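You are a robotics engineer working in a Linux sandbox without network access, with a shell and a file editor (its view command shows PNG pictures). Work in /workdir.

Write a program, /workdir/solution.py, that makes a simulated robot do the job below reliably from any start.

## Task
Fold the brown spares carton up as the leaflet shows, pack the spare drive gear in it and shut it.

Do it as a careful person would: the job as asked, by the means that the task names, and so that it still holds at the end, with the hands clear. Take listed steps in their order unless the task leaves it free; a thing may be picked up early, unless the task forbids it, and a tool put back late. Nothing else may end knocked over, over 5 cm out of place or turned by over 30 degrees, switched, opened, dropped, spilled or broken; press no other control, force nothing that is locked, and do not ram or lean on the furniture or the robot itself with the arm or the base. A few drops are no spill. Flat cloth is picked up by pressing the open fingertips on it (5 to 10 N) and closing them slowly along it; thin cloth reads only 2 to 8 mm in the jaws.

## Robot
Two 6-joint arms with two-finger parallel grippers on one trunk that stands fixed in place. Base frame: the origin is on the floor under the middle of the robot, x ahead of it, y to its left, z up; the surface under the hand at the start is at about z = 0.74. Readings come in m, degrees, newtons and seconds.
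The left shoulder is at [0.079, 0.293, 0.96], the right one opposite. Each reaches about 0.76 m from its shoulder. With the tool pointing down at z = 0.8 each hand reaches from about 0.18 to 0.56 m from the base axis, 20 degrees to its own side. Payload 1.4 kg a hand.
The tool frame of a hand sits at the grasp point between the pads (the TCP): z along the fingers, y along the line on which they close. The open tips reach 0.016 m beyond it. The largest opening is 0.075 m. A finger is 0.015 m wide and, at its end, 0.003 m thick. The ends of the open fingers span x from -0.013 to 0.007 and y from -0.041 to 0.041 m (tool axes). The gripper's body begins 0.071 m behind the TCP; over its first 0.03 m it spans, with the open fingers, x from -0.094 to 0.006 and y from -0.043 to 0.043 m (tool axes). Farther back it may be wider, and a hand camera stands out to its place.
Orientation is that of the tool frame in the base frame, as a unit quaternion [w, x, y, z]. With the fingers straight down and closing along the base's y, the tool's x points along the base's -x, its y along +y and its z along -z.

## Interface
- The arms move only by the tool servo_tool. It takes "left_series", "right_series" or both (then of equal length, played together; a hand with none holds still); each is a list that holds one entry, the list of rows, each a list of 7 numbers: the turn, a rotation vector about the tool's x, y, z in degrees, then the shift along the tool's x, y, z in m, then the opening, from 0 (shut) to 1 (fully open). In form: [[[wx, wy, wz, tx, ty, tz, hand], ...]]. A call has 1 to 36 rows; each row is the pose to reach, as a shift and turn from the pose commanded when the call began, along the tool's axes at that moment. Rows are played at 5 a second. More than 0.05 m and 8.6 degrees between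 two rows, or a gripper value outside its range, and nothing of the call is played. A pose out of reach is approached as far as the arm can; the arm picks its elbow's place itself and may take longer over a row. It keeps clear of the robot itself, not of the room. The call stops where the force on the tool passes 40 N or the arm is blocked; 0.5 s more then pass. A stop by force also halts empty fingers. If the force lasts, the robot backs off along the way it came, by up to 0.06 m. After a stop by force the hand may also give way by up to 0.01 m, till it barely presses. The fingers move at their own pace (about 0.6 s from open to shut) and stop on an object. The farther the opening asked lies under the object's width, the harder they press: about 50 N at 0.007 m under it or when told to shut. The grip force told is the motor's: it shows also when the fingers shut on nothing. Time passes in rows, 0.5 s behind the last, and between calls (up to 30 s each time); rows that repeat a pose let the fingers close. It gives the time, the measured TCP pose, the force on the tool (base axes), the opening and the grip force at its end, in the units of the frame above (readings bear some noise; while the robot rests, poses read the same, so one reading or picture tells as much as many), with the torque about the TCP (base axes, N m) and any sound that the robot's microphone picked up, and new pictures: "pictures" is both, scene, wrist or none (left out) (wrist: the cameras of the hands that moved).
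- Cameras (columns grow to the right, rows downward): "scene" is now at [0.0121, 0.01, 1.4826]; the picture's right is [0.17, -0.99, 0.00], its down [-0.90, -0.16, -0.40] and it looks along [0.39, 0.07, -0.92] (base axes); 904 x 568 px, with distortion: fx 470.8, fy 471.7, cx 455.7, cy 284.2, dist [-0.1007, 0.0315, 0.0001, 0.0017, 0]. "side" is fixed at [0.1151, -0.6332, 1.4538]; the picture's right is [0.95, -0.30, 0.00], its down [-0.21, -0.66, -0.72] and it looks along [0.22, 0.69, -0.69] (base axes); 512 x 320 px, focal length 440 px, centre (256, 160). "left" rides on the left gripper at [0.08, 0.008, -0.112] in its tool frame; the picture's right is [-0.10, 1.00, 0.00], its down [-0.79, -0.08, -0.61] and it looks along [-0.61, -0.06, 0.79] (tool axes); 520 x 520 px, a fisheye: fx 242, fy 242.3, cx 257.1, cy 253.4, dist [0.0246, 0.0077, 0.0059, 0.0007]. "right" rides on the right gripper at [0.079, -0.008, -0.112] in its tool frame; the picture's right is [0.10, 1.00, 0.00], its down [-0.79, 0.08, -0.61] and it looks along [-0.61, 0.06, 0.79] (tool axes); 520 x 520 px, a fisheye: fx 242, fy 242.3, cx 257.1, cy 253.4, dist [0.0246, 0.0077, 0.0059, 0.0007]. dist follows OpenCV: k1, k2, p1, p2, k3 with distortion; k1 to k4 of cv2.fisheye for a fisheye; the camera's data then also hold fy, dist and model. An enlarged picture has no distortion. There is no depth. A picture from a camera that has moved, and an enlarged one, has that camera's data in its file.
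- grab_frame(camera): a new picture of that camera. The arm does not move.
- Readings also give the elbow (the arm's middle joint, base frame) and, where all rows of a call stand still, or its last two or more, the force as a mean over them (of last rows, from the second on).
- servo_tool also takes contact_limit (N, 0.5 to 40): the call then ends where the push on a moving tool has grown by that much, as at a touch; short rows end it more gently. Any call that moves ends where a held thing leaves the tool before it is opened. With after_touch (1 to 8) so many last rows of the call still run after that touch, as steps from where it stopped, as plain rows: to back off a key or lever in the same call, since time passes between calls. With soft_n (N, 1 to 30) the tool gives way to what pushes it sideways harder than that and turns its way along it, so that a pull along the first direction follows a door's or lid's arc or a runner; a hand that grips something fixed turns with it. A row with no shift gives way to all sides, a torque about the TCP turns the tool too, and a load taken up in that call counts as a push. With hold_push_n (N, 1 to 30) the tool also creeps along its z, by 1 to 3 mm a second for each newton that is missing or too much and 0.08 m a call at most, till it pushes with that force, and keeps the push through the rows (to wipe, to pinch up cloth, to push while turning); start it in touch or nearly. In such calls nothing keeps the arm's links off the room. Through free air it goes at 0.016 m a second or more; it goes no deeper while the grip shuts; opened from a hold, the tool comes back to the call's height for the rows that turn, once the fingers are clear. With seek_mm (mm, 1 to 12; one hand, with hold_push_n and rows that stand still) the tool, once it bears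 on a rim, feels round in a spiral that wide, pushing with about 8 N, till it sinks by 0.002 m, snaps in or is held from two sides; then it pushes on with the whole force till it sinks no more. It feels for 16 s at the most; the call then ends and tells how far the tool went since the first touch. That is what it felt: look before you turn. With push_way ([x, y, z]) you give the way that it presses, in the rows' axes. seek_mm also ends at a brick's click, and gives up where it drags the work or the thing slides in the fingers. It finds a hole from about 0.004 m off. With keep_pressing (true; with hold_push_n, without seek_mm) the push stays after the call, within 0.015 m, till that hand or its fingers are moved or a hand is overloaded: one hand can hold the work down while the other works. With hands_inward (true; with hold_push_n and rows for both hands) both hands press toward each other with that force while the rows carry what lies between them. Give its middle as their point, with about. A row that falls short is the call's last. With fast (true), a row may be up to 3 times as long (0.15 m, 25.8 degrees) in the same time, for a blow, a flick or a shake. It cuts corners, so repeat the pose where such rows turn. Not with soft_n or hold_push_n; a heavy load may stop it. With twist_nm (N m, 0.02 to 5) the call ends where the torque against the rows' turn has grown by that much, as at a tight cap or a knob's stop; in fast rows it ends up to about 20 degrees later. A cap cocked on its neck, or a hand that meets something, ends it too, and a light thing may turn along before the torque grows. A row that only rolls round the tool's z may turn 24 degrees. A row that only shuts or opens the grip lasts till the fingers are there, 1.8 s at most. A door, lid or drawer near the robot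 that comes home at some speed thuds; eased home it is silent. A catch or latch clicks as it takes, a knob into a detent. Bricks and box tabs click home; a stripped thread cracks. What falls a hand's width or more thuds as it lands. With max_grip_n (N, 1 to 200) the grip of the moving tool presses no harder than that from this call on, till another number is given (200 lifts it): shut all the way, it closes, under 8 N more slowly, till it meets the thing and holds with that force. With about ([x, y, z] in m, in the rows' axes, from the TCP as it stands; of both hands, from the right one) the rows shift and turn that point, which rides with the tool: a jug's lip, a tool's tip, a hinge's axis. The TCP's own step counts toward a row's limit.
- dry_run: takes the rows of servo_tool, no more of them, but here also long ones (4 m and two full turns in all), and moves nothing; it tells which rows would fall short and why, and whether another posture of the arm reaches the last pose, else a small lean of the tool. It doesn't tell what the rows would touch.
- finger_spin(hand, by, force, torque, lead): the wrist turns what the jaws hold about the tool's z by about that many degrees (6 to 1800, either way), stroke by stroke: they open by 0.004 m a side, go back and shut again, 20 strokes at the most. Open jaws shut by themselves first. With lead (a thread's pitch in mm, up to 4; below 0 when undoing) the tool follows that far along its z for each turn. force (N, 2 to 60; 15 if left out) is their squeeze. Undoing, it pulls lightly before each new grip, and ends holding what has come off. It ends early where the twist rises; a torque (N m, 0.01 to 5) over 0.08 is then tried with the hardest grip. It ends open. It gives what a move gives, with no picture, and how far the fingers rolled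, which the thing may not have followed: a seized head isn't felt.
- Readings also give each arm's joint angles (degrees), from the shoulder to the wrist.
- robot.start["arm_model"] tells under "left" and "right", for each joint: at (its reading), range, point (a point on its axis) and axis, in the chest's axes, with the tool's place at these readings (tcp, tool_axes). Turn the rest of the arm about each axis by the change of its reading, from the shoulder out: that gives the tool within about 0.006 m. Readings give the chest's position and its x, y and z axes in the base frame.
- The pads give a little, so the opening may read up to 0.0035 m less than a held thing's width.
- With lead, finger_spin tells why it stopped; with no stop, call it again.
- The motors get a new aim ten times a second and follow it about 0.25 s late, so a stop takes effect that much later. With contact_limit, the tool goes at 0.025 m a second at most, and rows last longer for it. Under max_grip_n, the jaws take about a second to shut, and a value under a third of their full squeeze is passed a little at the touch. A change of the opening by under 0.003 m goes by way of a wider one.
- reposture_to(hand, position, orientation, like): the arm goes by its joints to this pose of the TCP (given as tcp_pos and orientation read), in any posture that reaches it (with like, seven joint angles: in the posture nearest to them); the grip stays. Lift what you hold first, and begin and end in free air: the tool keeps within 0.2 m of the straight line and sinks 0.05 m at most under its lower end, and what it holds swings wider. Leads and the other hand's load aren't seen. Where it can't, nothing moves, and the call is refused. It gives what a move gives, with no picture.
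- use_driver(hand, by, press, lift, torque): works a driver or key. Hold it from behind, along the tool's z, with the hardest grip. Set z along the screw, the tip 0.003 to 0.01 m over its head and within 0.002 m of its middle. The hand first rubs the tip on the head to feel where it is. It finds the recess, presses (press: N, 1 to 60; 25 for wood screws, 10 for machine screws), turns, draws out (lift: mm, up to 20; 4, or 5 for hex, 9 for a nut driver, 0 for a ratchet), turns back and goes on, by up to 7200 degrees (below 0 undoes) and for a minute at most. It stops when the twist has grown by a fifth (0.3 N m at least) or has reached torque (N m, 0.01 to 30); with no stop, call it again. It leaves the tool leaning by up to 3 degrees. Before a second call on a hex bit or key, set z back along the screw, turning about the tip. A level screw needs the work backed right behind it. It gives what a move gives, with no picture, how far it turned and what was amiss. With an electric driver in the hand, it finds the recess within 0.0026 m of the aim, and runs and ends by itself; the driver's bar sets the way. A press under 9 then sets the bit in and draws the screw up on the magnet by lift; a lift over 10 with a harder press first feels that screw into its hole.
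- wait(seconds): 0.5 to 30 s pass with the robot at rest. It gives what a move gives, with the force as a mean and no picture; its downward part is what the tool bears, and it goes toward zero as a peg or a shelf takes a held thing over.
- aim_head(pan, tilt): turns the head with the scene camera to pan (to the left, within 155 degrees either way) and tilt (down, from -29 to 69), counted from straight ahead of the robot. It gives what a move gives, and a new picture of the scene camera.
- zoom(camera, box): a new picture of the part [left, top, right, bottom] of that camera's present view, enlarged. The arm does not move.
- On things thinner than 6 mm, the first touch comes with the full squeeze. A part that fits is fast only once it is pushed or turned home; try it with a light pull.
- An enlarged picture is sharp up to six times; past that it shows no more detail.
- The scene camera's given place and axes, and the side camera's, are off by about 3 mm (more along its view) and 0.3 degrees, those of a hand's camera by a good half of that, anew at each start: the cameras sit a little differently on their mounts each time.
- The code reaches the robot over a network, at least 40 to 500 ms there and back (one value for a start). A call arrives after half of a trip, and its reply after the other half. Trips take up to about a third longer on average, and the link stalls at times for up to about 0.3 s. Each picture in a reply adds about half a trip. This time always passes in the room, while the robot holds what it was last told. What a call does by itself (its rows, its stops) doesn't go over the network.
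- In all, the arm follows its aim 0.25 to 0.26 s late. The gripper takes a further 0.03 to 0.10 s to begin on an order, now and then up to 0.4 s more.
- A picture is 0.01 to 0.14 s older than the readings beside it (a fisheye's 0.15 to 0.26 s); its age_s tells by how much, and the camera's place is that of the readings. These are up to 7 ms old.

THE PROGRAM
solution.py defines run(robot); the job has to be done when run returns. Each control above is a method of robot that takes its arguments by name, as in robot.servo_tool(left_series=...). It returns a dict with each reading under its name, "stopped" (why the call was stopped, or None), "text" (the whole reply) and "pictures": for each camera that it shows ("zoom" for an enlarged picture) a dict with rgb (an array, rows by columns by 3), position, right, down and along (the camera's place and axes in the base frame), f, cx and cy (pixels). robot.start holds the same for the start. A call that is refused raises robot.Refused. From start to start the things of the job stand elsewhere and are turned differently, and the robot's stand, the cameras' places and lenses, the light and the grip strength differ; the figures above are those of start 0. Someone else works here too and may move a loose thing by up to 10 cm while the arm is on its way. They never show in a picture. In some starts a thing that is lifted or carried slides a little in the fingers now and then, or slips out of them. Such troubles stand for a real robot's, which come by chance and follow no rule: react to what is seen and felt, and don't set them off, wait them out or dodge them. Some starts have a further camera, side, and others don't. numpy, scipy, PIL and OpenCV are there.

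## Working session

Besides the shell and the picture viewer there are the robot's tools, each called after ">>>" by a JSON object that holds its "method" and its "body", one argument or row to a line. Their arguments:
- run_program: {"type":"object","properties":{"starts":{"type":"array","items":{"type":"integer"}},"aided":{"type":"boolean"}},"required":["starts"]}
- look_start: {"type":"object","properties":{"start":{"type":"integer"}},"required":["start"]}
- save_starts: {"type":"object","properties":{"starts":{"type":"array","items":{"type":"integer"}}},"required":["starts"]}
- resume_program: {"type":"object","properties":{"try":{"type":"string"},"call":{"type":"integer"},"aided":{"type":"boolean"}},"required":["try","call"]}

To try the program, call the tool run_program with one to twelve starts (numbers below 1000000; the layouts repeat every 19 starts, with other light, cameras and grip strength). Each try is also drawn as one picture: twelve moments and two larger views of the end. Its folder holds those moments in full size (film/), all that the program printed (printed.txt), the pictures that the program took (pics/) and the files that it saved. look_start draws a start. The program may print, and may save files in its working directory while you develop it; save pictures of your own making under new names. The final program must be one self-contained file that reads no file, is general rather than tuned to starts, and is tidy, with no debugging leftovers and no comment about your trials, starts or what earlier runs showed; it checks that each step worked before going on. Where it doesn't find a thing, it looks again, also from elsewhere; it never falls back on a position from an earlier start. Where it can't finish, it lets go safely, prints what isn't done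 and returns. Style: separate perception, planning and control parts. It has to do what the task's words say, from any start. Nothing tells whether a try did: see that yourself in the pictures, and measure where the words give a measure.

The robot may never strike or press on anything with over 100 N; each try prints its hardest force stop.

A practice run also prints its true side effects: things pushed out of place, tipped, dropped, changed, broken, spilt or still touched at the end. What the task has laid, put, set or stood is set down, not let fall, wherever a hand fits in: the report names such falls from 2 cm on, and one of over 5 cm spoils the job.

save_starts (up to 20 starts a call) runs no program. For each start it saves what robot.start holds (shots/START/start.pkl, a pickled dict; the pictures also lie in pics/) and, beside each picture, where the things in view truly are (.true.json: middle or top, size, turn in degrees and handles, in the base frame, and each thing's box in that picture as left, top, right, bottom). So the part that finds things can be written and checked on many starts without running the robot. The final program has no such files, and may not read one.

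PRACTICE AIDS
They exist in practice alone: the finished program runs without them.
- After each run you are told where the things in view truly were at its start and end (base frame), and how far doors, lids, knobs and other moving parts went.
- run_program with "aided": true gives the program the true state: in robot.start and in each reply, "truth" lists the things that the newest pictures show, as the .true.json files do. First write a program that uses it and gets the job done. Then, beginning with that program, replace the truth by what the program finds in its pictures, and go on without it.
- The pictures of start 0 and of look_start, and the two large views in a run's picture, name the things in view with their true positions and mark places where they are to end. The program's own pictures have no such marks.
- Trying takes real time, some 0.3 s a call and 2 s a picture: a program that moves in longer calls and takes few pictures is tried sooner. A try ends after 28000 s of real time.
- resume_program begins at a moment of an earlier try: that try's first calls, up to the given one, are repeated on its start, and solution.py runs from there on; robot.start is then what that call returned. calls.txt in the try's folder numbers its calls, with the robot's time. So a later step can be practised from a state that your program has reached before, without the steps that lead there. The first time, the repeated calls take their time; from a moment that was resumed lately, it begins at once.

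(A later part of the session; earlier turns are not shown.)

```bash
cd /workdir; cat src/d_planning.py
```

```text
# ================================================================== planning

TIP = 15.5
FRICTION = .45
FRONT_CREASES = ['front wall', 'wall top', 'inner wall']
LID_CREASES = ['back wall', 'lid', 'flap', ('wing', 1), ('wing', -1)]
SPRUNG = {'front wall': 51, 'wall top': 25, 'inner wall': 72}
LOCKED = {'front wall': 90, 'wall top': 83, 'inner wall': 97,
          **{(kind, s): 89 for kind in ('side', 'front ear') for s in (1, -1)}}
SHUT = {'back wall': 89, 'lid': 88, 'flap': 88}


def attitude(camera, lean=(0, 0)):
    """A hand's axes: its camera towards this bearing, its wrist leaning so far to x and y."""
    up = unit(np.r_[np.tan(np.radians(lean)), 1])
    axis = np.cross(Z, up)
    tilt = np.degrees(np.arccos(up[2])) / max(np.linalg.norm(axis), 1e-9)
    return rotation(axis * tilt) @ rotation(Z * camera) @ np.diag([1.0, -1, -1])


def looking(eye, target, bearing):
    """The pose of a camera at eye that looks at target, the picture's top towards bearing."""
    along = unit(target - eye)
    right = unit(np.cross(along, np.r_[cos_sin(bearing), 0]))
    return pose_of(np.c_[right, np.cross(along, right), along], eye)


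class Site:
    """The carton's axes as the plans use them: x always towards the robot.

    With the lid on the robot's left these are mirrored, and the arms swap parts.
    """

    def __init__(self, carton):
        self.near = 1 if cos_sin(carton.place[2])[0] < 0 else -1
        self.pose = carton.pose @ np.diag([self.near, 1, 1, 1])

    def named(self, name):
        """The carton's name for a panel that is named by its side in the site."""
        return name if isinstance(name, str) else (name[0], name[1] * self.near)

    def hand(self, pose):
        return self.pose @ pose @ np.diag([1, self.near, 1, 1])

    def aim(self, tip, axes, width, finger=None, force=(0, 0, 0), rows=1):
        """The aim that has a fingertip's lowest pad corner at tip.

        finger says to which side that finger lies; without it tip is between the two.
        """
        side = 0 if finger is None else np.sign(axes[:, 1] @ finger)
        corner = .5 - 5 * np.clip(axes[2, 0] / .1, -1, 1)
        pose = self.hand(pose_of(axes, tip - axes @ (corner, side * width / 2, TIP)))
        force = self.pose[:3, :3] @ force
        return Aim(pose, width, np.r_[force, np.cross(carried(self.pose, tip) - pose[:3, 3], force)], rows)

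    def local(self, point):
        return carried(np.linalg.inv(self.pose), point)


def panel_pose(name, folds):
    """Where a panel is in the site's axes with these creases folded."""
    return Carton((0, 0, 0), {**dict.fromkeys(PANELS, 0), **folds}).panel_poses(np.eye(4))[name]


def raised(aim, height, width=None):
    return Aim(nudged(aim.pose, np.r_[Z * height, 0, 0, 0]), aim.width if width is None else width)


def drawn_back(aim, height):
    """The aim raised by this height, leaning half as far as the hand does."""
    way = Z - aim.pose[:3, 2]
    return Aim(nudged(aim.pose, np.r_[way * height / way[2], 0, 0, 0]), aim.width)


def ways_out(aim):
    """Aims that take a hand up and out of the work, the gentlest first."""
    up = raised(aim, 75)
    upright = 25 * np.cross(aim.pose[:3, 2], -Z)
    others = [np.r_[0, 0, 0, upright], np.r_[40 * X, upright], np.r_[-40 * X, 0, 0, 0]]
    return [drawn_back(aim, 80), up] + [Aim(nudged(up.pose, step), aim.width) for step in others] + [aim]


def lowest_tip(pose, width):
    corners = [(x, y * (width / 2 + thick), TIP) for x in (-4.5, 5.5) for y in (1, -1) for thick in (0, 2)]
    corners = carried(pose, corners)
    return corners[corners[:, 2].argmin()]


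def parking(arm):
    axes = attitude(180 + 45 * arm.side, (0, 0))
    return Aim(pose_of(axes, (270, 430 * arm.side, TABLE + 170)), OPEN)


def towards_base(arm, point):
    way = arm.points[0] - point
    return np.degrees(np.arctan2(way[1], way[0]))


def hovering_aim(arm, place, turn, least_lean):
    """The most upright open hand at this place, leaning towards its base as far as needed."""
    bearing = towards_base(arm, place)
    for lean in np.arange(least_lean, 46, 5):
        aim = Aim(pose_of(attitude(bearing + turn, lean * np.array(cos_sin(bearing))), place), OPEN)
        if is_possible(arm, aim):
            return aim
    return None


def is_possible(arm, aim):
    """Whether the arm reaches the aim at ease and clear of the robot's body."""
    joints = arm.joints_for(aim)
    return arm.margin(joints) > 5 and joints[2] > 30 and arm.nearest(joints, aim.width) > BODY


def first_postures(carton, arms):
    """Two postures in which the hands' cameras see the blank, wherever it lies."""
    middle = carried(carton.pose, Y * 50)
    postures = []
    for turn, lean in ((70, 0), (-70, 15)):
        aims = {}
        for arm in arms:
            for away in range(140, 400, 40):
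                tip = np.array([np.clip(middle[0], 300, 350), middle[1] + arm.side * away, TABLE + 120])
                aims[arm] = hovering_aim(arm, tip, turn * arm.side, lean)
                if aims[arm]:
                    break
        postures.append({arm: aim for arm, aim in aims.items() if aim})
    return postures


def work_postures(site, front, back):
    """Postures over the blank that are like those in which the hands will fold it."""
    return [{back: site.aim((x, y + 30, 90), attitude(camera - 15, lean), OPEN),
             front: site.aim((x, -y, 90), attitude(15 - camera, np.multiply(lean, (1, -1))), OPEN)}
            for x, y, camera, lean in ((-30, 120, 145, (-10, 10)), (0, 130, 90, (0, 0)), (30, 110, 0, (5, 20)),
                                       (-60, 100, 90, (-12, 25)), (20, 120, -40, (-15, 15)))]


# Places on the blank's flat middle where the front and the back hand can drag it.
DRAG_SPOTS = [[(x, y) for y in ys for x in (0, 35, -35, -60)] for ys in ((-125, -75), (165, 135))]


def drag_aim(place, spot, stance, press=0.0, way=(0, 0)):
    """The aim that presses shut fingertips on the blank and pulls it this way against its friction."""
    site, (camera, *lean) = Site(Carton(place)), stance
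    force = press * np.r_[FRICTION * site.pose[:2, :2].T @ way, -1]
    return site.aim((*spot, CARD - SINK * press), attitude(camera, lean), 0, None, force, 2)


def drag_plan(place, goal, arms):
    """How the front and the back arm drag the blank towards the goal: its places, the spots, the stances."""
    step = np.r_[goal[:2] - place[:2], wrapped(goal[2] - place[2])]
    travel = np.linalg.norm(step[:2]) + 3 * abs(step[2])
    leans = ((0, 0), (-12, 0), (10, 5), (-22, 0), (20, 10), (30, 20))

    def stance_at(arm, at, spot, camera):
        options = [(camera, x, y * np.sign(spot[1])) for x, y in leans]
        return next((stance for stance in options if all(
            is_possible(arm, raised(drag_aim(at, spot, stance), height)) for height in (0, 85))), None)

    def part_of(arm, spots, places):
        for spot, camera in product(spots, (0, 180)):
            ends = [stance_at(arm, at, spot, camera) for at in (places[0], places[-1])]
            if all(ends):
                return spot, np.linspace(*ends, len(places))
        return None

    for length in min(1.1 * travel + 3, 220) * np.array([1, .6, .3]):
        places = np.linspace(place, place + step * length / travel, 2 + int(length / 50))
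        plan = {arm: part_of(arm, spots, places) for arm, spots in zip(arms, DRAG_SPOTS)}
        if all(plan.values()):
            return places, plan
    raise Trouble('the blank lies where the hands cannot take it')


class Hinge:
    """A place along a crease, in the site's axes, for fingers that fold its panel."""

    def __init__(self, point, way, up=Z):
        self.point, self.way, self.up = np.array(point, float), way, up

    def axes(self, angle):
        """The way along the panel and the way that it is folded on, at this angle."""
        cos, sin = cos_sin(angle)
        return cos * self.way + sin * self.up, cos * self.up - sin * self.way

    def outside(self, angle, radius, clear=0.0):
        along, onward = self.axes(angle)
        return self.point + along * radius - onward * (CARD / 2 + clear)


class Pinch:
    """One hand starts a fold on the table.

    One fingertip presses the card down behind the crease, the other pad takes the
    panel by its edge, and the hand tilts about the first.
    """

    CLEAR = 9
    LEVEL = -3.8
    PRESS = 23

    def __init__(self, site, hinge, span, behind, camera):
        self.site, self.hinge, self.span, self.behind, self.camera = site, hinge, span + behind, behind, camera

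    def at(self, tilt, gap, press=0.0, rows=1):
        way = self.hinge.way
        axes = rotation(np.cross(way, Z) * tilt) @ attitude(self.camera)
        heel = self.hinge.point - way * (self.behind + 3) + Z * (CARD / 2 - SINK * press)
        return self.site.aim(heel, axes, gap + 6, -way, -Z * press, rows)._replace(width=gap)

    def touching(self):
        return self.at(-2.4, self.span + self.CLEAR)

    def pressing(self):
        return self.at(self.LEVEL, self.span + self.CLEAR, self.PRESS, 3)

    def shut(self, gap, tilts):
        return [self.at(tilt, gap, self.PRESS)._replace(width=gap - 9) for tilt in tilts]

    def release(self, tilt, gap):
        return [self.at(tilt, gap + 3, 6, 2), raised(self.at(tilt, gap + self.CLEAR), 3),
                raised(self.at(tilt / 2, OPEN), 14), raised(self.touching(), 85, OPEN)]


class Scoop:
    """The stroke with which one pad takes a half-raised panel by its edge and bends it over."""

    def __init__(self, site, hinge, length, moment, axes, width=40):
        self.site, self.hinge, self.length, self.moment = site, hinge, length, moment
        self.axes, self.width = axes, width

    def at(self, angle, overlap, share=1.0, clear=0.0):
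        """The pad reaches so far past the panel's edge; once the panel is upright, its tip bears on it."""
        along, onward = self.hinge.axes(angle)
        if angle < 90:
            tip = self.hinge.outside(angle, self.length) - Z * overlap + self.hinge.way * (clear - overlap / 20)
            force = self.moment / self.length * onward - np.interp(angle, (30, 70), (4, 0)) * along
        else:
            tip = self.hinge.outside(angle, self.length - overlap, clear)
            force = self.moment / (self.length - overlap) * onward
        return self.site.aim(tip, self.axes, self.width, self.hinge.way, share * force)

    def overlap(self, rest):
        return min(18, self.length * cos_sin(rest)[1] - 3)

    def ready(self, rest):
        return self.at(rest, self.overlap(rest), 0, 10)

    def bend(self, rest, top):
        first = self.overlap(rest)
        angles = np.linspace(rest, top, round((top - rest) / 11))
        return ([self.at(rest, first, .3), self.at(rest, first)]
                + [self.at(angle, np.interp(angle, (55, 85), (first, 18))) for angle in angles])

    def release(self, top):
        path = [self.at(angle, 18, 0) for angle in np.linspace(top - 10, 55, 6)]
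        return path + [raised(path[-1], 70)]


class Clamp:
    """A panel's edge between the pads; the hand turns with it and steadies the panel that it hangs on.

    On the flat blank the fingertips are at tip, the wrist lies towards back and the camera towards camera.
    """

    def __init__(self, site, name, folds, tip, back, camera):
        self.site, self.name, self.folds = site, name, folds
        self.back = np.r_[back, 0]
        across = np.cross(Z, self.back)
        across *= np.sign(across[:2] @ camera)
        self.pose = pose_of(np.c_[across, np.cross(across, self.back), -self.back],
                            np.r_[tip, CARD / 2] + self.back * TIP)

    def at(self, angle, width, out=0.0):
        local = nudged(self.pose, np.r_[self.back * out, 0, 0, 0])
        return Aim(self.site.hand(panel_pose(self.name, {**self.folds, self.name: angle}) @ local), width)

    def turn(self, start, stop):
        return [self.at(angle, 0) for angle in np.linspace(start, stop, 2 + int(abs(stop - start) / 7.4))[1:]]


def ear_clamp(site, s, end, outward):
    """The grip on an ear's top edge, the hand's camera looking out along the ear or back along it."""
    cos, sin = cos_sin(15 if outward else 0)
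    return Clamp(site, ('front ear' if end < 0 else 'back ear', s), {('side', s): 88},
                 (s * 109, end * (106 if outward else 101)), (s * cos, end * sin), (0, end if outward else -end))


def wing_clamp(site, s, folds, outward):
    """The grip on a wing's upper edge, the hand's camera looking out along the wing or back along it."""
    cos, sin = cos_sin(10 if s > 0 else 3)
    return Clamp(site, ('wing', s), folds, (s * 107, 192), (s * sin, cos), (s if outward else -s, 0))


def flap_clamp(site, folds):
    cos, sin = cos_sin(28)
    return Clamp(site, 'flap', folds, (20, 253), (sin, cos), (1, 0))


def wall_grip(site, width, height=30.0, lean=0.0):
    """The grip on the finished front wall, by which the tray is held and moved."""
    return site.aim((10, -58.1, height), attitude(0, (lean, 0)), width)


def length_of(name):
    panel = PANELS[name]
    return (panel.outline @ panel.way[:2]).max() - panel.crease


def hinge_of(name, folds):
    panel = PANELS[name]
    pose = panel_pose(panel.parent, folds)
    return Hinge(carried(pose, Carton.crease(name)[0] + X * 10), pose[:3, :3] @ panel.way, pose[:3, 2])


class Push:
    """Shut fingers push on the outside of the panels at the front (end -1) or at the back (end 1).

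    The hand leans outward, so that the back of its upper finger is a ramp for a panel's edge.
    """

    def __init__(self, site, end):
        self.site, self.end = site, end

    def at(self, corner, lean, force=(0, 0)):
        """The aim that has the outer corner of the upper fingertip there."""
        cos, sin = cos_sin(lean)
        return self.site.aim(corner - 3 * np.array([0, -self.end * cos, sin]), attitude(0, (0, self.end * lean)),
                             0, -self.end * Y, (0, -self.end * force[0], force[1]), 2)

    def under(self, name, folds, overlap, lean, push, clear=0.0):
        """The fingers reach so far past the far edge of a panel."""
        hinge, angle, length = hinge_of(name, folds), folds[name], length_of(name)
        along, onward = hinge.axes(angle)
        cos, sin = cos_sin(lean - np.interp(overlap, (27, 60), (10.5, 17)))
        ramp = np.array([0, self.end * sin, cos])
        if ramp @ onward > 0:
            corner = hinge.outside(angle, length) - overlap * ramp
            onward = unit(np.array([0, -self.end * cos, sin]) + onward / 2)
        else:
            corner = hinge.outside(angle, length - overlap)
        return self.at(corner + self.end * Y * clear, lean, (-self.end * push * onward[1], push * onward[2]))

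    def on_face(self, name, folds, radius, lean, push, extra=(0, 0), clear=0.0):
        """The upper fingertip bears on a panel so far from its crease, with an extra force inward and up."""
        hinge = hinge_of(name, folds)
        force = push * hinge.axes(folds[name])[1]
        return self.at(hinge.outside(folds[name], radius, clear), lean,
                       np.add((-self.end * force[1], force[2]), extra))

    def lift(self, wall, name, folds, push, flex):
        """Get under the raised last panel and carry it up until the wall stands; the creases flex so much."""
        edge = hinge_of(name, folds).outside(folds[name], length_of(name))[2]
        first, start = np.clip((edge - 7.5) / .77, 5, 14), folds[wall]
        path = [self.under(name, folds, first, 50, 0, 16), self.under(name, folds, first, 50, push)]
        for angle in np.linspace(start + 8, 90, 11):
            bent = {other: folds[other] + turn * min(1, (angle - start) / 16) for other, turn in flex.items()}
            path.append(self.under(name, {**folds, **bent, wall: angle}, np.interp(angle, (8, 40), (first, 14)),
                                   np.interp(angle, (45, 90), (50, 38)), push))
        return path

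    def ease_off(self, wall, name, folds):
        """Let the wall spring back onto the fingers, and leave it."""
        return [self.under(name, {**folds, wall: angle}, 14, 45, 0, clear)
                for angle, clear in ((80, 0), (65, 0), (50, 0), (48, 50))]


class Roll:
    """One hand stands the front wall up and rolls the inner wall over the ears.

    The inner finger turns the inner wall while the outer one keeps the front wall upright.
    """

    def __init__(self, site):
        self.site = site

    def at(self, y, z, width, force=(0, 0), lean=0.0, finger=Y):
        """The aim that has a pad's corner there, with a force inward and up."""
        return self.site.aim((10, y, z), attitude(0, (0, -lean)), width, finger, (0, *force), 2)

    def from_flat(self, folds):
        """Lift by the inner wall, turn it in, and reach one finger back over the front wall."""
        push = Push(self.site, -1)
        path = push.lift('front wall', 'inner wall', folds, 3.5, {'inner wall': 12})
        path += [push.under('inner wall', {'front wall': 90, 'inner wall': angle}, 14, lean, 4)
                 for angle, lean in ((45, 30), (58, 20), (70, 10), (82, 0))]
        return path + [self.at(-24, 70, width, (1.5, -4)) for width in (12, 24, 36, 48, 60, 64)]

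    def from_sprung(self):
        """Stand a front wall that has sprung back up again with the outer pad."""
        hinge, rest = hinge_of('front wall', {}), SPRUNG['front wall']
        steps = [(rest, 0, 30), (rest, 0, 8)] + [(angle, 3.5, 0) for angle in np.linspace(rest, 88, 6)]
        path = [self.at(*hinge.outside(angle, 47, clear)[1:], OPEN, push * hinge.axes(angle)[1][1:], 47, -Y)
                for angle, push, clear in steps]
        return path + [self.at(-64, 50, width, (3.5, 0), lean, -Y) for lean, width in ((30, 62), (14, 50), (0, 44))]

    def down(self, below):
        """The rest of the way from so high, until the fingers pinch the doubled wall."""
        return [self.at(y, z, width, force) for y, z, width, force in (
            (-23, 58, 60, (1.5, -4)), (-25, 46, 48, (0, -4)), (-30, 36, 36, (0, -4)), (-35, 28, 30, (0, -5)),
            (-42, 25, 22, (0, -3)), (-48, 24, 14, (0, 0))) if z < below] + [wall_grip(self.site, 0, 24)._replace(rows=6)]


class Closing:
    """The lid's way down: the back hand pushes the lid, the front hand steers its flap in."""

    REACH = 53

    def __init__(self, site, folds):
        self.behind, self.before, self.folds = Push(site, 1), Push(site, -1), folds

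    def lid(self, angle, push=0.0, extra=(0, 0)):
        return self.behind.on_face('lid', {'back wall': 90, 'lid': angle}, self.REACH, 42, push, extra)

    def flap(self, lid, angle, push, radius=33, clear=0.0):
        return self.before.on_face('flap', {'back wall': 90, 'lid': lid, 'flap': angle}, radius, 45, push, clear=clear)

    def wall_up(self):
        """Reach far under the lid and raise the back wall by it."""
        wall, slack, overlap = self.folds['back wall'], self.folds['lid'], length_of('lid') - self.REACH
        path = [self.behind.under('lid', self.folds, reach, 55, push, clear)
                for reach, push, clear in ((14, 0, 38), (overlap, 0, 16), (overlap, 1, 0))]
        return path + [self.behind.under('lid', {'back wall': rise, 'lid': slack + 8}, overlap, lean, 2)
                       for rise, lean in np.linspace((wall, 57), (90, 45), 8)[1:]]

    def wings_in(self):
        """Tip the lid until its wings are between the sides."""
        angles = [angle for angle in range(18, 49, 6) if angle > self.folds['lid'] + 10]
        return [self.lid(angle, 3.6, (1, -1)) for angle in angles + [54]] + [self.lid(54, 0, (1.2, -4))]

    def to_flap(self):
        return [self.flap(54, self.folds['flap'], 0, clear=clear) for clear in (22, 3)]

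    def tuck(self):
        """Paths for the front and the back hand that bend the flap in and lower its edge behind the wall."""
        steps = [(56, self.folds['flap'] + 8, 3, 33, (1.2, -3))]
        steps += [(56, angle, 5.2, 33, (5.5, -3)) for angle in (87, 99, 110)]
        steps += [(lid, 108, 5.2, radius, (5.5, -4.5)) for lid, radius in ((63, 30), (69, 25), (75, 17))]
        return ([self.flap(*step[:4])._replace(rows=4) for step in steps],
                [self.lid(step[0], 0, step[4])._replace(rows=4) for step in steps])

    def home(self):
        return [self.lid(angle, 0, (2.5, -3.5))._replace(rows=3) for angle in (79, 84, 88)]


def gear_aim(spot, height, bearing, lean, width):
    """The pads on the gear's hub, with the gear's underside so high over the table."""
    axes = attitude(bearing, lean * np.array(cos_sin(bearing)))
    return Aim(pose_of(axes, np.r_[spot, TABLE + height + 28.5] - axes @ (-2, 0, 6)), width)


def carrying_heights(carton, spots):
    """How high the gear must be at each spot for it and the hand to clear the carton."""
    points = np.concatenate([carried(pose, np.c_[side, 0 * side[:, 0]])
                             for name, pose in carton.panel_poses().items()
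                             for side in np.linspace(PANELS[name].outline, np.roll(PANELS[name].outline, 1, 0), 12)])
    away = np.linalg.norm(spots[:, None] - points[:, :2], axis=2)
    return np.maximum((points[:, 2] - TABLE + np.interp(away, (70, 71, 125, 126), (20, -75, -75, -999))).max(1), 14)


def gear_plan(arm, carton, spot, goal):
    """The hand's bearing and lean at the gear, and the path on which it carries the gear over the goal."""
    number = 2 + int(np.linalg.norm(goal - spot) / 20)
    spots = np.linspace(spot, goal, number)
    heights = carrying_heights(carton, spots)
    for lean in range(0, 41, 5):
        for turn in (0, 30, -30, 60, -60):
            bearing = 180 + wrapped(towards_base(arm, np.r_[spot, 0]) + turn - 180)
            path = [gear_aim(*step, lean, 0) for step in zip(spots, heights, np.linspace(bearing, 180, number))]
            ends = [gear_aim(at, height, way, lean, 55) for at, way in ((spot, bearing), (goal, 180)) for height in (0, 90)]
            if all(is_possible(arm, aim) for aim in ends + path[::2]):
                return bearing, lean, path
    raise Trouble('the gear is out of reach')


def is_in_the_way(spot):
    """Whether the gear stands where the carton is folded or the hands work."""
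    return spot[0] < np.interp(abs(spot[1]), (150, 195), (505, 465))


def free_spot(view):
    """A bare place on the table, beyond the hands' work, for the gear to wait."""
    around = np.c_[np.transpose(cos_sin(np.arange(0, 360, 15))), np.zeros(24)] * np.reshape((15, 40, 60), (3, 1, 1))
    spots = np.array([(490, y) for y in (310, 270, 350, 230)], float)
    bare = [sampled(view.table, view.project(around + (*spot, TABLE))).mean() for spot in spots]
    return spots[np.argmax(np.minimum(bare, .95))]
```

```bash
cd /workdir; cat src/e_job.py; cat src/z_harness.py src/zz_exp.py
```

```text
# =================================================================== the job

class Bench:
    """The rig with what is known of the carton, and the ways to see, place and hold it."""

    def __init__(self, robot):
        self.rig = Rig(robot)
        self.carton = Carton((340, 0, 180))
        self.sightings, self.places = [], []
        self.holding_tray = self.is_cramped = False

    @property
    def site(self):
        return Site(self.carton)

    @property
    def front(self):
        """The arm at the front wall's end of the carton."""
        return self.rig.left if self.site.near > 0 else self.rig.right

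    @property
    def back(self):
        """The arm at the lid's end of the carton."""
        return self.rig.right if self.site.near > 0 else self.rig.left

    def fold(self, name):
        return self.carton.folds[self.site.named(name)]

    def find(self, yaws):
        self.carton = self.rig.seek(lambda view: find_carton(self.carton, view, yaws), 'the carton')

    def observe(self, loose=(), states=({},)):
        """Look at the carton with the free hands out of the way.

        It may be in any of these states, and the loose creases may have turned.
        """
        self.rig.park([self.back] if self.holding_tray else None)
        loose = [self.site.named(name) for name in loose]

        def matches():
            view = self.rig.look_closely(carried(self.carton.pose, Y * 40), 560)
            dump(self, view, loose)
            return [track_carton(self.carton.copy(state), view, loose) for state in states]

        best = max(matches(), key=lambda match: match.score)
        if best.share < .6 or np.abs(best.carton.place - self.carton.place).max() > 20:
            self.find(self.carton.place[2] + np.arange(-60, 61, 3))
            best = max(best, *matches(), key=lambda match: match.share)
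        require(best.share > .3, 'the carton cannot be made out')
        self.carton = best.carton
        say('seen', self.carton.place, round(best.share, 2), seen_folds(self, loose or [k for k in states[-1] if k in ('front wall', 'lid')]))

    def has_moved(self):
        found = find_carton(self.carton, self.rig.look(), self.carton.place[2] + np.arange(-30, 31, 3))
        say('moved?', found and found.place - self.carton.place)
        return found is not None and np.abs(found.place - self.carton.place).max() > 9

    def sight(self, observer, view, reading, reach):
        """Where this picture shows its camera to be, for the calibration."""
        fit = fit_carton(self.carton.copy(), [view], (0, 0, 0), reach=reach)
        if sum(fit.found.values()) < 60:
            return []
        spread = np.linalg.inv(fit.information[3:, 3:] + np.diag(view.doubt ** -2)) + np.diag(observer.SCATTER ** 2)
        camera = np.linalg.inv(self.carton.pose) @ view.pose
        weight = np.linalg.cholesky(np.linalg.inv(spread)).T
        return [Sighting(observer, reading, camera, weight, len(self.places))]

    def calibrate(self, postures):
        """Look at the flat blank from these postures and learn the arms' errors from it."""
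        rig = self.rig
        seen = self.sight(rig.head, rig.scene_view(rig.scene, (6, .6)), camera_pose(rig.scene), 5)
        for aims in postures:
            rig.swing(aims, settle=1, pictures='wrist')
            for arm in aims:
                rig.check_mount(arm)
                seen += self.sight(arm, rig.hand_view(arm, (12, 5)), arm.joints, 12 if self.sightings else 30)
        rig.park()
        if self.has_moved() or not all(any(one.observer is arm for one in seen) for arm in rig.arms):
            raise Trouble('the hands have not seen the blank lie still')
        self.sightings += seen
        self.places = calibrate([*rig.arms, rig.head], self.sightings, self.places + [self.carton.place])
        self.carton.place = self.places[-1].copy()
        for arm in rig.arms:
            arm.aim = Aim(arm.true_pose(arm.commanded), arm.aim.width)
        say('calibrated', len(seen), self.carton.place)

    def slide(self, goal):
        """Press the fingertips of both hands lightly on the blank and drag it."""
        rig = self.rig
        places, plan = drag_plan(self.carton.place, goal, (self.front, self.back))

        def touches(i, press=0.0, height=0.0, pull=False):
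            aims = {}
            for arm, (spot, stances) in plan.items():
                way = np.subtract(*(carried(Site(Carton(places[j])).pose, (*spot, 0)) for j in (-1, 0)))[:2]
                aim = drag_aim(places[i], spot, stances[i], press, pull * way / max(np.linalg.norm(way), 8))
                aims[arm] = raised(aim, height) if height else aim
            return aims

        def follow(*steps):
            rig.move({arm: [aims[arm] for aims in steps] for arm in plan}, stride=14)

        rig.swing(touches(0, 0, 85))
        follow(touches(0, 0, 25))
        require(not self.has_moved(), 'the blank has been moved')
        rig.feel_for(touches(0))
        follow(touches(0, 6), *[touches(i, 6, 0, True) for i in range(len(places))], touches(-1, 5))
        follow(touches(-1), touches(-1, 0, 30), touches(-1, 0, 85))
        self.carton.place += .88 * (places[-1] - places[0])

    def hold(self, arm, spot, axes, force, width=0, height=CARD, above=85):
        """Press the fingertips on the carton."""
        def pressing(share):
            return self.site.aim((*spot, height + SINK * share * force[2]), axes, width, None,
                                 np.multiply(force, (share > .9, share > .9, share)), 2 if share else 1)

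        self.rig.swing({arm: drawn_back(pressing(0), above)})
        self.rig.move({arm: [raised(pressing(0), 6), pressing(0), pressing(.6), pressing(1)]}, settle=1)

    def take_tray(self):
        if not self.holding_tray:
            rig, arm = self.rig, self.front
            rig.swing({arm: wall_grip(self.site, 45, 90)})
            rig.move({arm: [wall_grip(self.site, 45), wall_grip(self.site, 0)]}, settle=4, max_grip_n=35)
            say('tray', tipinfo(self.site, arm))
            if not 5 < arm.width < 14:
                raise Trouble('the front wall is not between the fingers')
            rig.move({arm: [wall_grip(self.site, 0, 28)]})
            self.holding_tray = True

    def carry(self, ahead, aside, turn, height):
        """Move the carton by its front wall, gripped so high: aside towards the front hand, turned as in the site."""
        self.rig.park([self.back])
        before = self.site
        goal = Carton((ahead, aside * before.near, 90 + (90 + turn) * before.near), self.carton.folds)
        path = [wall_grip(site, 0, height + lift) for site, lift in ((before, 1.5), (Site(goal), 1.5), (Site(goal), -2))]
        self.rig.move({self.front: path}, stride=12, twist=4)
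        self.carton = goal

    def shift_tray(self, ahead, aside, turn):
        self.take_tray()
        self.carry(ahead, aside, turn, 30)
        self.observe(LID_CREASES)

    def release_tray(self):
        if self.holding_tray:
            self.holding_tray = False
            held = self.front.aim
            self.rig.move({self.front: [raised(held, 1, 30)._replace(rows=4), raised(held, 62, 30)]})

    def let_go(self):
        self.holding_tray = False
        self.rig.let_go()

    def attempt(self, action):
        """Act; after a mishap the hands let go."""
        try:
            action()
        except Trouble as trouble:
            say('TROUBLE', trouble, where(trouble))
            self.is_cramped = isinstance(trouble, OutOfReach)
            self.let_go()

    def repeat(self, action, is_done, loose=(), tries=3):
        """Act and look until a step is done."""
        for _ in range(tries):
            if is_done():
                return True
            self.attempt(action)
            self.observe(loose)
        return is_done()


class Job(Bench):
    """The steps of the leaflet, the packing and the shutting."""

    def __init__(self, robot):
        super().__init__(robot)
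        self.is_rolled = self.packed = False

    def steps(self):
        return [('finding the blank', self.survey),
                ('laying the blank ready', self.arrange),
                ('raising the far side', lambda: self.raise_side(-1, 300)),
                ('raising the near side', lambda: self.raise_side(1, 361)),
                ('folding the front ears in', lambda: self.fold_ears(-1)),
                ('folding the back ears in', lambda: self.fold_ears(1)),
                ('raising the front wall and rolling it over', self.front_wall),
                ('raising the back wall', self.back_wall),
                ('folding the wings in', self.wings),
                ('folding the flap in', self.flap),
                ('packing the gear', self.pack),
                ('shutting the lid', self.shut)]

    # ------------------------------------------------------ the flat blank

    def survey(self):
        self.rig.park()
        self.rig.turn_head(0)
        self.find(range(0, 360, 3))
        require(self.repeat(lambda: self.calibrate(first_postures(self.carton, self.rig.arms)),
                            lambda: len(self.places) > 0), 'the hands cannot see the blank')

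    def bring_to(self, ahead, slack=7):
        """Slide the carton until it lies squarely in front of the robot, so far ahead."""
        goal = np.array([ahead, 0, 90 + 90 * self.site.near])
        slack, self.is_cramped = 4 if self.is_cramped else slack, False

        def is_there(share=1.0):
            miss = self.carton.place - goal
            return np.all(np.abs((*miss[:2], wrapped(miss[2]))) < share * np.array([slack, slack + 9, 2 + slack / 5]))

        def slide():
            self.clear_gear()
            self.slide(goal)

        require(self.repeat(slide, is_there, tries=7) or is_there(2), 'the carton does not slide into place')

    def arrange(self):
        self.clear_gear()
        self.bring_to(300)

        def calibrate():
            self.rig.look()
            self.calibrate(work_postures(self.site, self.front, self.back))

        require(self.repeat(calibrate, lambda: len(self.places) > 1), 'the hands cannot see the blank')

    # ------------------------------------------------------------- creases

    def let_set(self, name, angle):
        """Keep a crease bent while the card sets, and note how far it will spring back."""
        self.rig.wait(7)
        self.carton.folds[self.site.named(name)] = rest = .63 * angle - 5
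        return rest

    def pinch(self, name, arm, hinge, length, camera, behind, is_early):
        rig, rest = self.rig, self.fold(name)
        pinch = Pinch(self.site, hinge, length * cos_sin(rest)[0], behind, camera)
        rig.swing({arm: raised(pinch.touching(), 85)})
        rig.feel_for({arm: pinch.touching()})
        rig.move({arm: [pinch.pressing()]})
        rig.move({arm: pinch.shut(pinch.span, [pinch.LEVEL])}, max_grip_n=13 if rest < 5 else 10, settle=4)
        say('shut', round(arm.width, 1), round(pinch.span, 1), arm.felt)
        beyond = pinch.span - 1 - arm.width
        if is_early and (beyond > 4 or (beyond < -5 and rest < 5)):
            arm.correct(self.site.pose[:3, :3] @ hinge.way * np.clip(.7 * beyond, -4, 4))
            raise Trouble('the fingers have missed the crease')
        rig.move({arm: pinch.shut(arm.width, np.linspace(3, 31, 5))}, settle=20)
        say('tilted', round(arm.width, 1), arm.felt)
        rig.move({arm: pinch.release(31, arm.width)})
        self.carton.folds[self.site.named(name)] = max(rest, 0) / 2 + 14

    def break_crease(self, name, arm, hinge, length, camera, behind=5, ahead=None):
        """Pinch a panel up from the table until it stays raised enough to get a finger under it."""
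        tries = count()

        def pinch():
            if ahead:
                self.bring_to(ahead, slack=18)
            self.pinch(name, arm, hinge, length, camera, behind, next(tries) < 2)

        self.repeat(pinch, lambda: self.fold(name) > 16.5, [name], tries=9)
        require(self.fold(name) > 12, 'a panel does not come up from the table')

    def turn_panel(self, arm, clamp, top, away=60):
        """Take a panel by its edge, bend it to top, let it set and bring it back to where it rests."""
        rig, start = self.rig, self.fold(clamp.name)
        rig.swing({arm: clamp.at(start, 50, away)})
        self.clamp(arm, clamp.at(start, 50))
        rig.move({arm: clamp.turn(start, top)})
        say('turned', tipinfo(self.site, arm))
        rest = self.let_set(clamp.name, top)
        rig.move({arm: clamp.turn(top, rest) + [clamp.at(rest, 30)._replace(rows=3), clamp.at(rest, 30, away)]})

    def clamp(self, arm, aim, grip=18):
        self.rig.move({arm: [aim, aim._replace(width=0)]}, settle=4, max_grip_n=grip)
        say('clamped', tipinfo(self.site, arm))
        require(1 < arm.width < 5, 'a panel is not where the fingers shut')

    # ------------------------------------------------------ sides and ears

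    def scoop_side(self, s):
        rig, worker, holder, rest = self.rig, self.front, self.back, self.fold(('side', s))
        scoop = Scoop(self.site, Hinge((s * 76.5, -33, CARD / 2), s * X), 55, 175, attitude(-90, (3 * s, -12)))
        rig.swing({worker: raised(scoop.ready(rest), 85)})
        if s < 0:
            self.hold(holder, (30, 48), attitude(-60, (5, 25)), (-4, 0, -25))
        else:
            self.hold(holder, (-10, 48), attitude(0, (10, 28)), (4, 0, -25))
        rig.move({worker: [scoop.ready(rest)]})
        rig.move({worker: scoop.bend(rest, 155)})
        say('bent', tipinfo(self.site, worker))
        self.let_set(('side', s), 142)
        rig.move({worker: scoop.release(155)})
        rig.withdraw(holder)

    def raise_side(self, s, ahead):
        side = ('side', s)

        def raise_it():
            self.break_crease(side, self.front, Hinge((s * 76.5, -20, CARD / 2), s * X), 55, -90, ahead=ahead)
            self.bring_to(ahead, slack=25)
            self.scoop_side(s)

        self.bring_to(ahead)
        self.repeat(raise_it, lambda: self.fold(side) > 79, [side, ('front ear', s), ('back ear', s)])
        require(self.fold(side) > 72, 'the side does not stay up')

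    def fold_ears(self, end):
        worker, holder = (self.front, self.back) if end < 0 else (self.back, self.front)
        ears = {s: ('front ear' if end < 0 else 'back ear', s) for s in (-1, 1)}

        def fold_them():
            self.bring_to(340, slack=12)
            self.hold(holder, (0, 185 if end < 0 else -152), attitude(end * 60, (-14.3, -end * 23.8)), (0, 0, -22), 60)
            for s, ear in ears.items():
                if s > 0 and self.fold(ear) < 20:
                    self.turn_panel(worker, ear_clamp(self.site, s, end, True), 55)
                if self.fold(ear) < 76:
                    self.turn_panel(worker, ear_clamp(self.site, s, end, s < 0), 146)
            self.rig.withdraw(holder)

        def least():
            return min(map(self.fold, ears.values()))

        self.repeat(fold_them, lambda: least() >= 76, [('side', -1), ('side', 1), *ears.values()], tries=4)
< truncated lines 330-348 >
...olled else 70), True
        try:
            rig.work(worker, rest)
            require(5 < worker.width < 14, 'the inner wall has not come down')
            rig.withdraw(holder)
            self.press_tabs()
        finally:
            rig.open_wide(worker)

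    def press_tabs(self):
        """One hand keeps the inner wall down and leans aside, the other presses on the wall's top."""
        rig, worker, presser, clicks = self.rig, self.front, self.back, self.rig.clicks
        self.carry(352, -48, 0, 24)
        rig.move({worker: [wall_grip(self.site, 0, 22)]}, max_grip_n=6)
        rig.move({worker: [wall_grip(self.site, 0, 19, 40)]}, settle=1)
        for inward, force in ((1, 28), (-3.5, 30), (5, 30), (1, 33)):
            wall = self.site.local(worker.pose[:3, 3])[1]
            self.hold(presser, (-53, wall + inward), attitude(62, (0, 2)), (0, 0, -force), height=59.5, above=35)
            say('pressed', round(wall, 1), tipinfo(self.site, presser), rig.clicks)
            rig.withdraw(presser, 33)
            if rig.clicks > clicks:
                break
        rig.park([presser])

    def seat_front_wall(self):
        """Press the flat fingertips across the front wall's top, so that it lies level."""
        self.hold(self.front, (0, -55.5), attitude(-90), (0, 0, -27), height=58.5)
        self.rig.wait(5)
        say('seating', tipinfo(self.site, self.front), self.rig.clicks)
        self.rig.withdraw(self.front, 50)

    def front_wall(self):
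        for _ in range(6):
            self.attempt(self.roll_front_wall)
            self.observe(*(((), (SPRUNG, LOCKED)) if self.is_rolled else (FRONT_CREASES,)))
            if self.fold('front wall') > 85:
                break
        require(self.fold('front wall') > 85, 'the tabs do not click home')
        self.attempt(self.seat_front_wall)
        self.observe()

    # ------------------------------------------------- back wall and lid

    def lift_back_wall(self):
        rig, worker = self.rig, self.back
        if self.fold('back wall') < 8:
            self.release_tray()
            self.break_crease('flap', worker, Hinge((10, 229.6, CARD / 2), Y), 45.7, 0)
        push, folds = Push(self.site, 1), {name: self.fold(name) for name in LID_CREASES[:3]}
        path = push.lift('back wall', 'flap', folds, 1.8, {'flap': 5, 'lid': 9})
        path.append(push.under('flap', {'back wall': 90, 'lid': 17, 'flap': folds['flap'] + 7}, 14, 35, 2))
        rig.swing({worker: raised(path[0], 80)})
        self.take_tray()
        rig.move({worker: path[:1]})
        rig.move({worker: path[1:]})
        say('lifted', tipinfo(self.site, worker))
        self.let_set('back wall', 82)
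        rig.move({worker: push.ease_off('back wall', 'flap', {**folds, 'lid': 3})})

    def back_wall(self):
        self.repeat(self.lift_back_wall, lambda: self.fold('back wall') > 35, LID_CREASES[:3])
        require(self.fold('back wall') > 25, 'the back wall does not come up')

    def fold_wing(self, s):
        """The far wing goes over in one grip; for the near one the hand has to turn round half way."""
        outward = s > 0 and self.fold(('wing', s)) < 40
        self.shift_tray(*((345, 70, -15) if s < 0 else (360, 70, 22) if outward else (380, 70, 0)))
        slope = {name: self.fold(name) for name in LID_CREASES[:2]}
        self.turn_panel(self.back, wing_clamp(self.site, s, slope, outward), 100 if outward else 152, 75)

    def wings(self):
        for s in (-1, 1):
            self.repeat(lambda: self.fold_wing(s), lambda: self.fold(('wing', s)) > 83, LID_CREASES, tries=4)
            require(self.fold(('wing', s)) > 76, 'a wing does not stay in')

    def fold_flap(self):
        self.shift_tray(318, 50, 27)
        rig, arm = self.rig, self.back
        wall, lid, start = map(self.fold, LID_CREASES[:3])
        low, top = 22 - lid, 112

        def at(slope, angle, width=0, out=0):
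            return flap_clamp(self.site, {'back wall': slope, 'lid': lid}).at(angle, width, out)

        rig.swing({arm: at(wall, start, 50, 60)})
        self.clamp(arm, at(wall, start, 50), 25)
        rig.move({arm: [at(*angles) for angles in np.linspace((wall, start), (low, top), 14)]})
        rest = self.let_set('flap', top)
        rig.move({arm: [at(*angles) for angles in np.linspace((low, top), (wall, rest), 7)]
                  + [at(wall, rest, 30)._replace(rows=3), at(wall, rest, 30, 50)]})

    def flap(self):
        self.repeat(self.fold_flap, lambda: self.fold('flap') > 55, LID_CREASES)
        require(self.fold('flap') > 45, 'the flap does not stay in')

        def set_down():
            self.shift_tray(340, 20 * (self.site.near > 0), 0)
            self.release_tray()

        def is_square():
            return not self.holding_tray and abs(wrapped(2 * self.carton.place[2])) < 16

        self.repeat(set_down, is_square, LID_CREASES)

    # ---------------------------------------------------------------- gear

    def find_gear(self):
        self.rig.park()
        return self.rig.seek(lambda view: search_gear(view, (150, 690), (-480, 480)), 'the gear')

    def move_gear(self, spot, goal, floor):
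        """Take the gear by its hub and set it down at the goal, so high over the table."""
        rig = self.rig
        arm = rig.left if spot[1] > -60 else rig.right
        for _ in range(4):
            bearing, lean, _ = gear_plan(arm, self.carton, spot, goal)
            rig.swing({arm: gear_aim(spot, 90, bearing, lean, 55)})
            rig.move({arm: [gear_aim(spot, 50, bearing, lean, 55)]}, settle=2, pictures='wrist')
            seen = search_gear(rig.hand_view(arm), *np.add.outer(spot, (-130, 130)), step=1)
            say('gear near', spot, seen, round(bearing), lean, gear_truth())
            require(seen is not None, 'the gear is not under the hand')
            moved, spot = np.linalg.norm(seen - spot), seen
            if moved < 15:
                break
            rig.move({arm: [raised(arm.aim, 40)]})
        bearing, lean, path = gear_plan(arm, self.carton, spot, goal)
        rig.move({arm: [gear_aim(spot, height, bearing, lean, 48) for height in (35, 0)]}, settle=1, stride=15)
        rig.move({arm: [gear_aim(spot, 0, bearing, lean, 0)]}, settle=4, max_grip_n=60)
        say('gripped', arm.width, arm.felt, gear_truth())
        require(abs(arm.width - HUB) < 5, 'the gear is not between the fingers')
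        try:
            rig.move({arm: path + [gear_aim(goal, floor + height, 180, lean, 0) for height in (6, -1)]},
                     settle=2, stride=20)
        except Trouble:
            if abs(arm.width - HUB) < 5:
                rig.lower(arm)
            raise
        say('carried', arm.width, arm.felt, gear_truth())
        require(abs(arm.width - HUB) < 5, 'the gear has left the fingers')
        rig.move({arm: [gear_aim(goal, floor - 1, 180, lean, 46)._replace(rows=4), gear_aim(goal, 90, 180, lean, 46)]})
        say('set', gear_truth())

    def clear_gear(self):
        """Set the gear aside if it stands in the way of the folding."""
        def set_aside():
            self.move_gear(self.find_gear(), free_spot(self.rig.scene_view(self.rig.scene)), 0)

        require(self.repeat(set_aside, lambda: not is_in_the_way(self.find_gear()), tries=5),
                'the gear cannot be set aside')

    def is_gear_inside(self):
        middle = self.carton.place[:2]
        view = self.rig.look_closely(np.r_[middle, TABLE], 400)
        spot = search_gear(view, *np.add.outer(middle, (-75, 75)), CARD)
        return spot is not None and np.all(np.abs(self.site.local(np.r_[spot, 0])[:2]) < (40, 25))

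    def pack(self):
        def put_in():
            self.packed = False
            self.move_gear(self.find_gear(), carried(self.carton.pose, Y * 3)[:2], CARD)
            self.packed = True

        self.repeat(put_in, lambda: self.packed and self.is_gear_inside(), LID_CREASES, tries=5)
        require(self.is_gear_inside(), 'the gear is not in the carton')

    # ------------------------------------------------------------ shutting

    def close_lid(self):
        rig, front, back = self.rig, self.front, self.back
        closing = Closing(self.site, self.carton.folds)
        path = closing.wall_up()
        rig.swing({back: raised(path[0], 80)})
        self.hold(front, (10, -58), attitude(0, (0, -45)), (0, 1, -14), height=58.1)
        rig.move({back: path[:2]})
        say('under', tipinfo(self.site, back))
        rig.move({back: path[2:]})
        say('wall up', tipinfo(self.site, back))
        rig.move({back: closing.wings_in()})
        say('wings in', tipinfo(self.site, back))
        require(back.felt[2] < 15, 'the wings do not go in')
        off = raised(front.aim, 3)
        rig.move({front: [off._replace(rows=2), drawn_back(off, 40)] + closing.to_flap()})
        rig.move(dict(zip((front, back), closing.tuck())))
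        say('tucked', tipinfo(self.site, back), tipinfo(self.site, front))
        require(back.felt[2] < 18, 'the flap does not go in')
        rig.move({front: [drawn_back(raised(front.aim, 2), 50)], back: closing.home()})
        say('home', tipinfo(self.site, back))
        rig.wait(8)
        rig.withdraw(back, 50)
        say('back off')
        self.carton.folds.update(SHUT)

    def shut(self):
        def is_shut():
            return all(self.fold(name) > 78 for name in LID_CREASES[:2])

        require(self.repeat(self.close_lid, is_shut, LID_CREASES[:2]), 'the lid does not stay shut')
        self.attempt(self.seat_front_wall)
        self.observe(LID_CREASES[:2])
        require(is_shut(), 'the lid does not stay shut')
# ---- development harness (not part of the final program)
import pickle, glob, os, time, traceback
np.set_printoptions(precision=1, suppress=True, linewidth=200)
LOGF=[]
def out(*a,**k):
    if not LOGF: LOGF.append(open('trace.txt','w'))
    print(*a,file=LOGF[0],flush=True)
SHORT={'left front ear':'LFE','right front ear':'RFE','left back ear':'LBE','right back ear':'RBE','left side':'LS','right side':'RS','front wall':'FW','wall top':'WT','inner wall':'IW','back wall':'BW','lid':'LID','lid flap':'FL','left lid wing':'LW','right lid wing':'RW'}
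KEY={'LFE':('front ear',-1),'RFE':('front ear',1),'LBE':('back ear',-1),'RBE':('back ear',1),'LS':('side',-1),'RS':('side',1),'FW':'front wall','WT':'wall top','IW':'inner wall','BW':'back wall','LID':'lid','FL':'flap','LW':('wing',-1),'RW':('wing',1)}
class Spy:
    def __init__(s,robot,calls=0): s.r=robot; s.calls=calls; s.start=robot.start; s.Refused=robot.Refused; s.T={}; s.take(robot.start); s.record=[]
    def take(s,r):
        if 'clock' in r: s.last=r
        for t in r.get('truth',[]) or []: s.T[t['name']]=t
    def __getattr__(s,k):
        def call(**kw):
            r=getattr(s.r,k)(**kw); s.calls+=1
            if k!='dry_run':
                s.take(r)
                extra=[l for l in r['text'].split('\n') if not l.startswith(('stops so','left_','right_','clock','chest','head pan','truth')) and 'joints allow' not in l and l.strip() and 'picture' not in l]
                if extra and k=='servo_tool' or r.get('stopped'): out('  NOTE',s.calls,r.get('stopped'),[e[:160] for e in extra])
            return r
        return call
    def folds(s): return {v:s.T['brown spares carton '+k]['now'] for k,v in SHORT.items() if 'brown spares carton '+k in s.T}
    def truth(s):
        c=s.T.get('brown spares carton')
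        return (f"{np.array(c['centre'])*1e3} {c['yaw']} t{c['tilt']} " if c else '')+' '.join(f'{k}={v:.0f}' for k,v in s.folds().items() if abs(v)>.5)
SPY=None; JOB=[None]
SAID={}
def say(*a):
    c=SPY.T.get('brown spares carton'); now={k:round(v) for k,v in SPY.folds().items()}
    if c: now['@']=tuple(int(round(v*1e3)) for v in c['centre'])+(round(c['yaw'])%360,c['tilt'])
    full=a[0].startswith(('CHECK','FAIL'))
    if a[0].startswith('FAIL'): print(SPY.calls,*a[:2])
    out(f"[{SPY.calls}]",*a,'|',*[f'{k}={v}' for k,v in now.items() if (v if full else SAID.get(k,0)!=v)],flush=True); SAID.update(now)
INV={v:k for k,v in KEY.items()}
def seen_folds(job,loose): return ' '.join(f'{INV[k]}~{job.carton.folds[k]:.0f}' for k in loose)
def where(e): return [f'{f.name}:{f.lineno}' for f in traceback.extract_tb(e.__traceback__)][1:]
def gear_truth():
    g=SPY.T.get('spare drive gear'); return g and f"gear {np.array(g['centre'])*1e3} t{g['tilt']}"
def tipinfo(site,arm): return f"tip {site.local(lowest_tip(arm.pose,arm.width))} off {site.pose[:3,:3].T@(arm.pose[:3,3]-arm.aim.pose[:3,3])} F {site.pose[:3,:3].T@arm.felt} w {arm.width:.1f}"
def dump(job,view,loose=()):
    with open(f'view{SPY.calls:03d}.pkl','wb') as f: pickle.dump((view.picture,view.pose,view.pivot,job.carton.place,job.carton.folds,SPY.folds(),SPY.T,list(loose)),f)
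_vinit=View.__init__
def vinit(s,picture,*a,**k): _vinit(s,picture,*a,**k); s.picture=picture
View.__init__=vinit
class Pk(pickle.Pickler):
    def persistent_id(s,o): return 'robot' if isinstance(o,Spy) else None
    def reducer_override(s,o):
        if isinstance(o,type) and globals().get(o.__name__) is o and o.__module__==Arm.__module__: return eval,(f'__import__("builtins").DEVG["{o.__name__}"]',)
        return NotImplemented
class Up(pickle.Unpickler):
    def persistent_load(s,k): return SPY
import builtins; builtins.DEVG=globals()
def mark(r): return f"{r['clock']:.1f}_{r['left_tcp_pos'][0]:.3f}_{r['right_tcp_pos'][1]:.3f}"
def checkpoint(job,index,name):
    SPY.wait(seconds=.5); r=SPY.last
    with open(f'/workdir/state/{mark(r)}.pkl','wb') as f: Pk(f).dump((job,index,SPY.calls,SPY.T,np.r_[r['clock'],r['left_tcp_pos'],r['right_tcp_pos']]))
    say('CHECKPOINT after',name,'call',SPY.calls,'t',r['clock'])
LOG=[]
_play=Rig.play
def play(self,rows,aims,**kw):
    try: _play(self,rows,aims,**kw)
    finally:
        for a in self.arms: LOG.append((a.name,a in rows,a.commanded,a.joints,np.degrees(0)+a.chain(a.joints)[1],a.felt,np.array(self.reading[a.name+'_ft_torque'])))
Rig.play=play
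def run(robot):
    global SPY
    SPY=Spy(robot); first=0
    if robot.start['clock']>1:
        r=robot.start; key=np.r_[r['clock'],r['left_tcp_pos'],r['right_tcp_pos']]
        fs=sorted(glob.glob('/workdir/state/*.pkl'),key=lambda f:(round(np.abs((np.array(os.path.basename(f)[:-4].split('_'),float)-key[[0,1,5]])*[.002,1,1]).sum(),4),-os.path.getmtime(f)))
        job,first,SPY.calls,T,k=Up(open(fs[0],'rb')).load(); SPY.T={**T,**SPY.T}; print('resumed',fs[0],(k-key)*1e3)
    else: job=Job(SPY)
    JOB[0]=job; job.__dict__.setdefault('is_rolled',False); job.__dict__.setdefault('is_cramped',False)
    try:
        for i,(name,step) in list(enumerate(job.steps()))[first:LAST]:
            step(); checkpoint(job,i+1,name)
    except Exception as e: say('FAILED',repr(e),[f'{f.name}:{f.lineno}' for f in traceback.extract_tb(e.__traceback__)])
    pickle.dump(LOG,open('log.pkl','wb')); print('end',SPY.calls,SPY.last['clock'])
LAST=99
```

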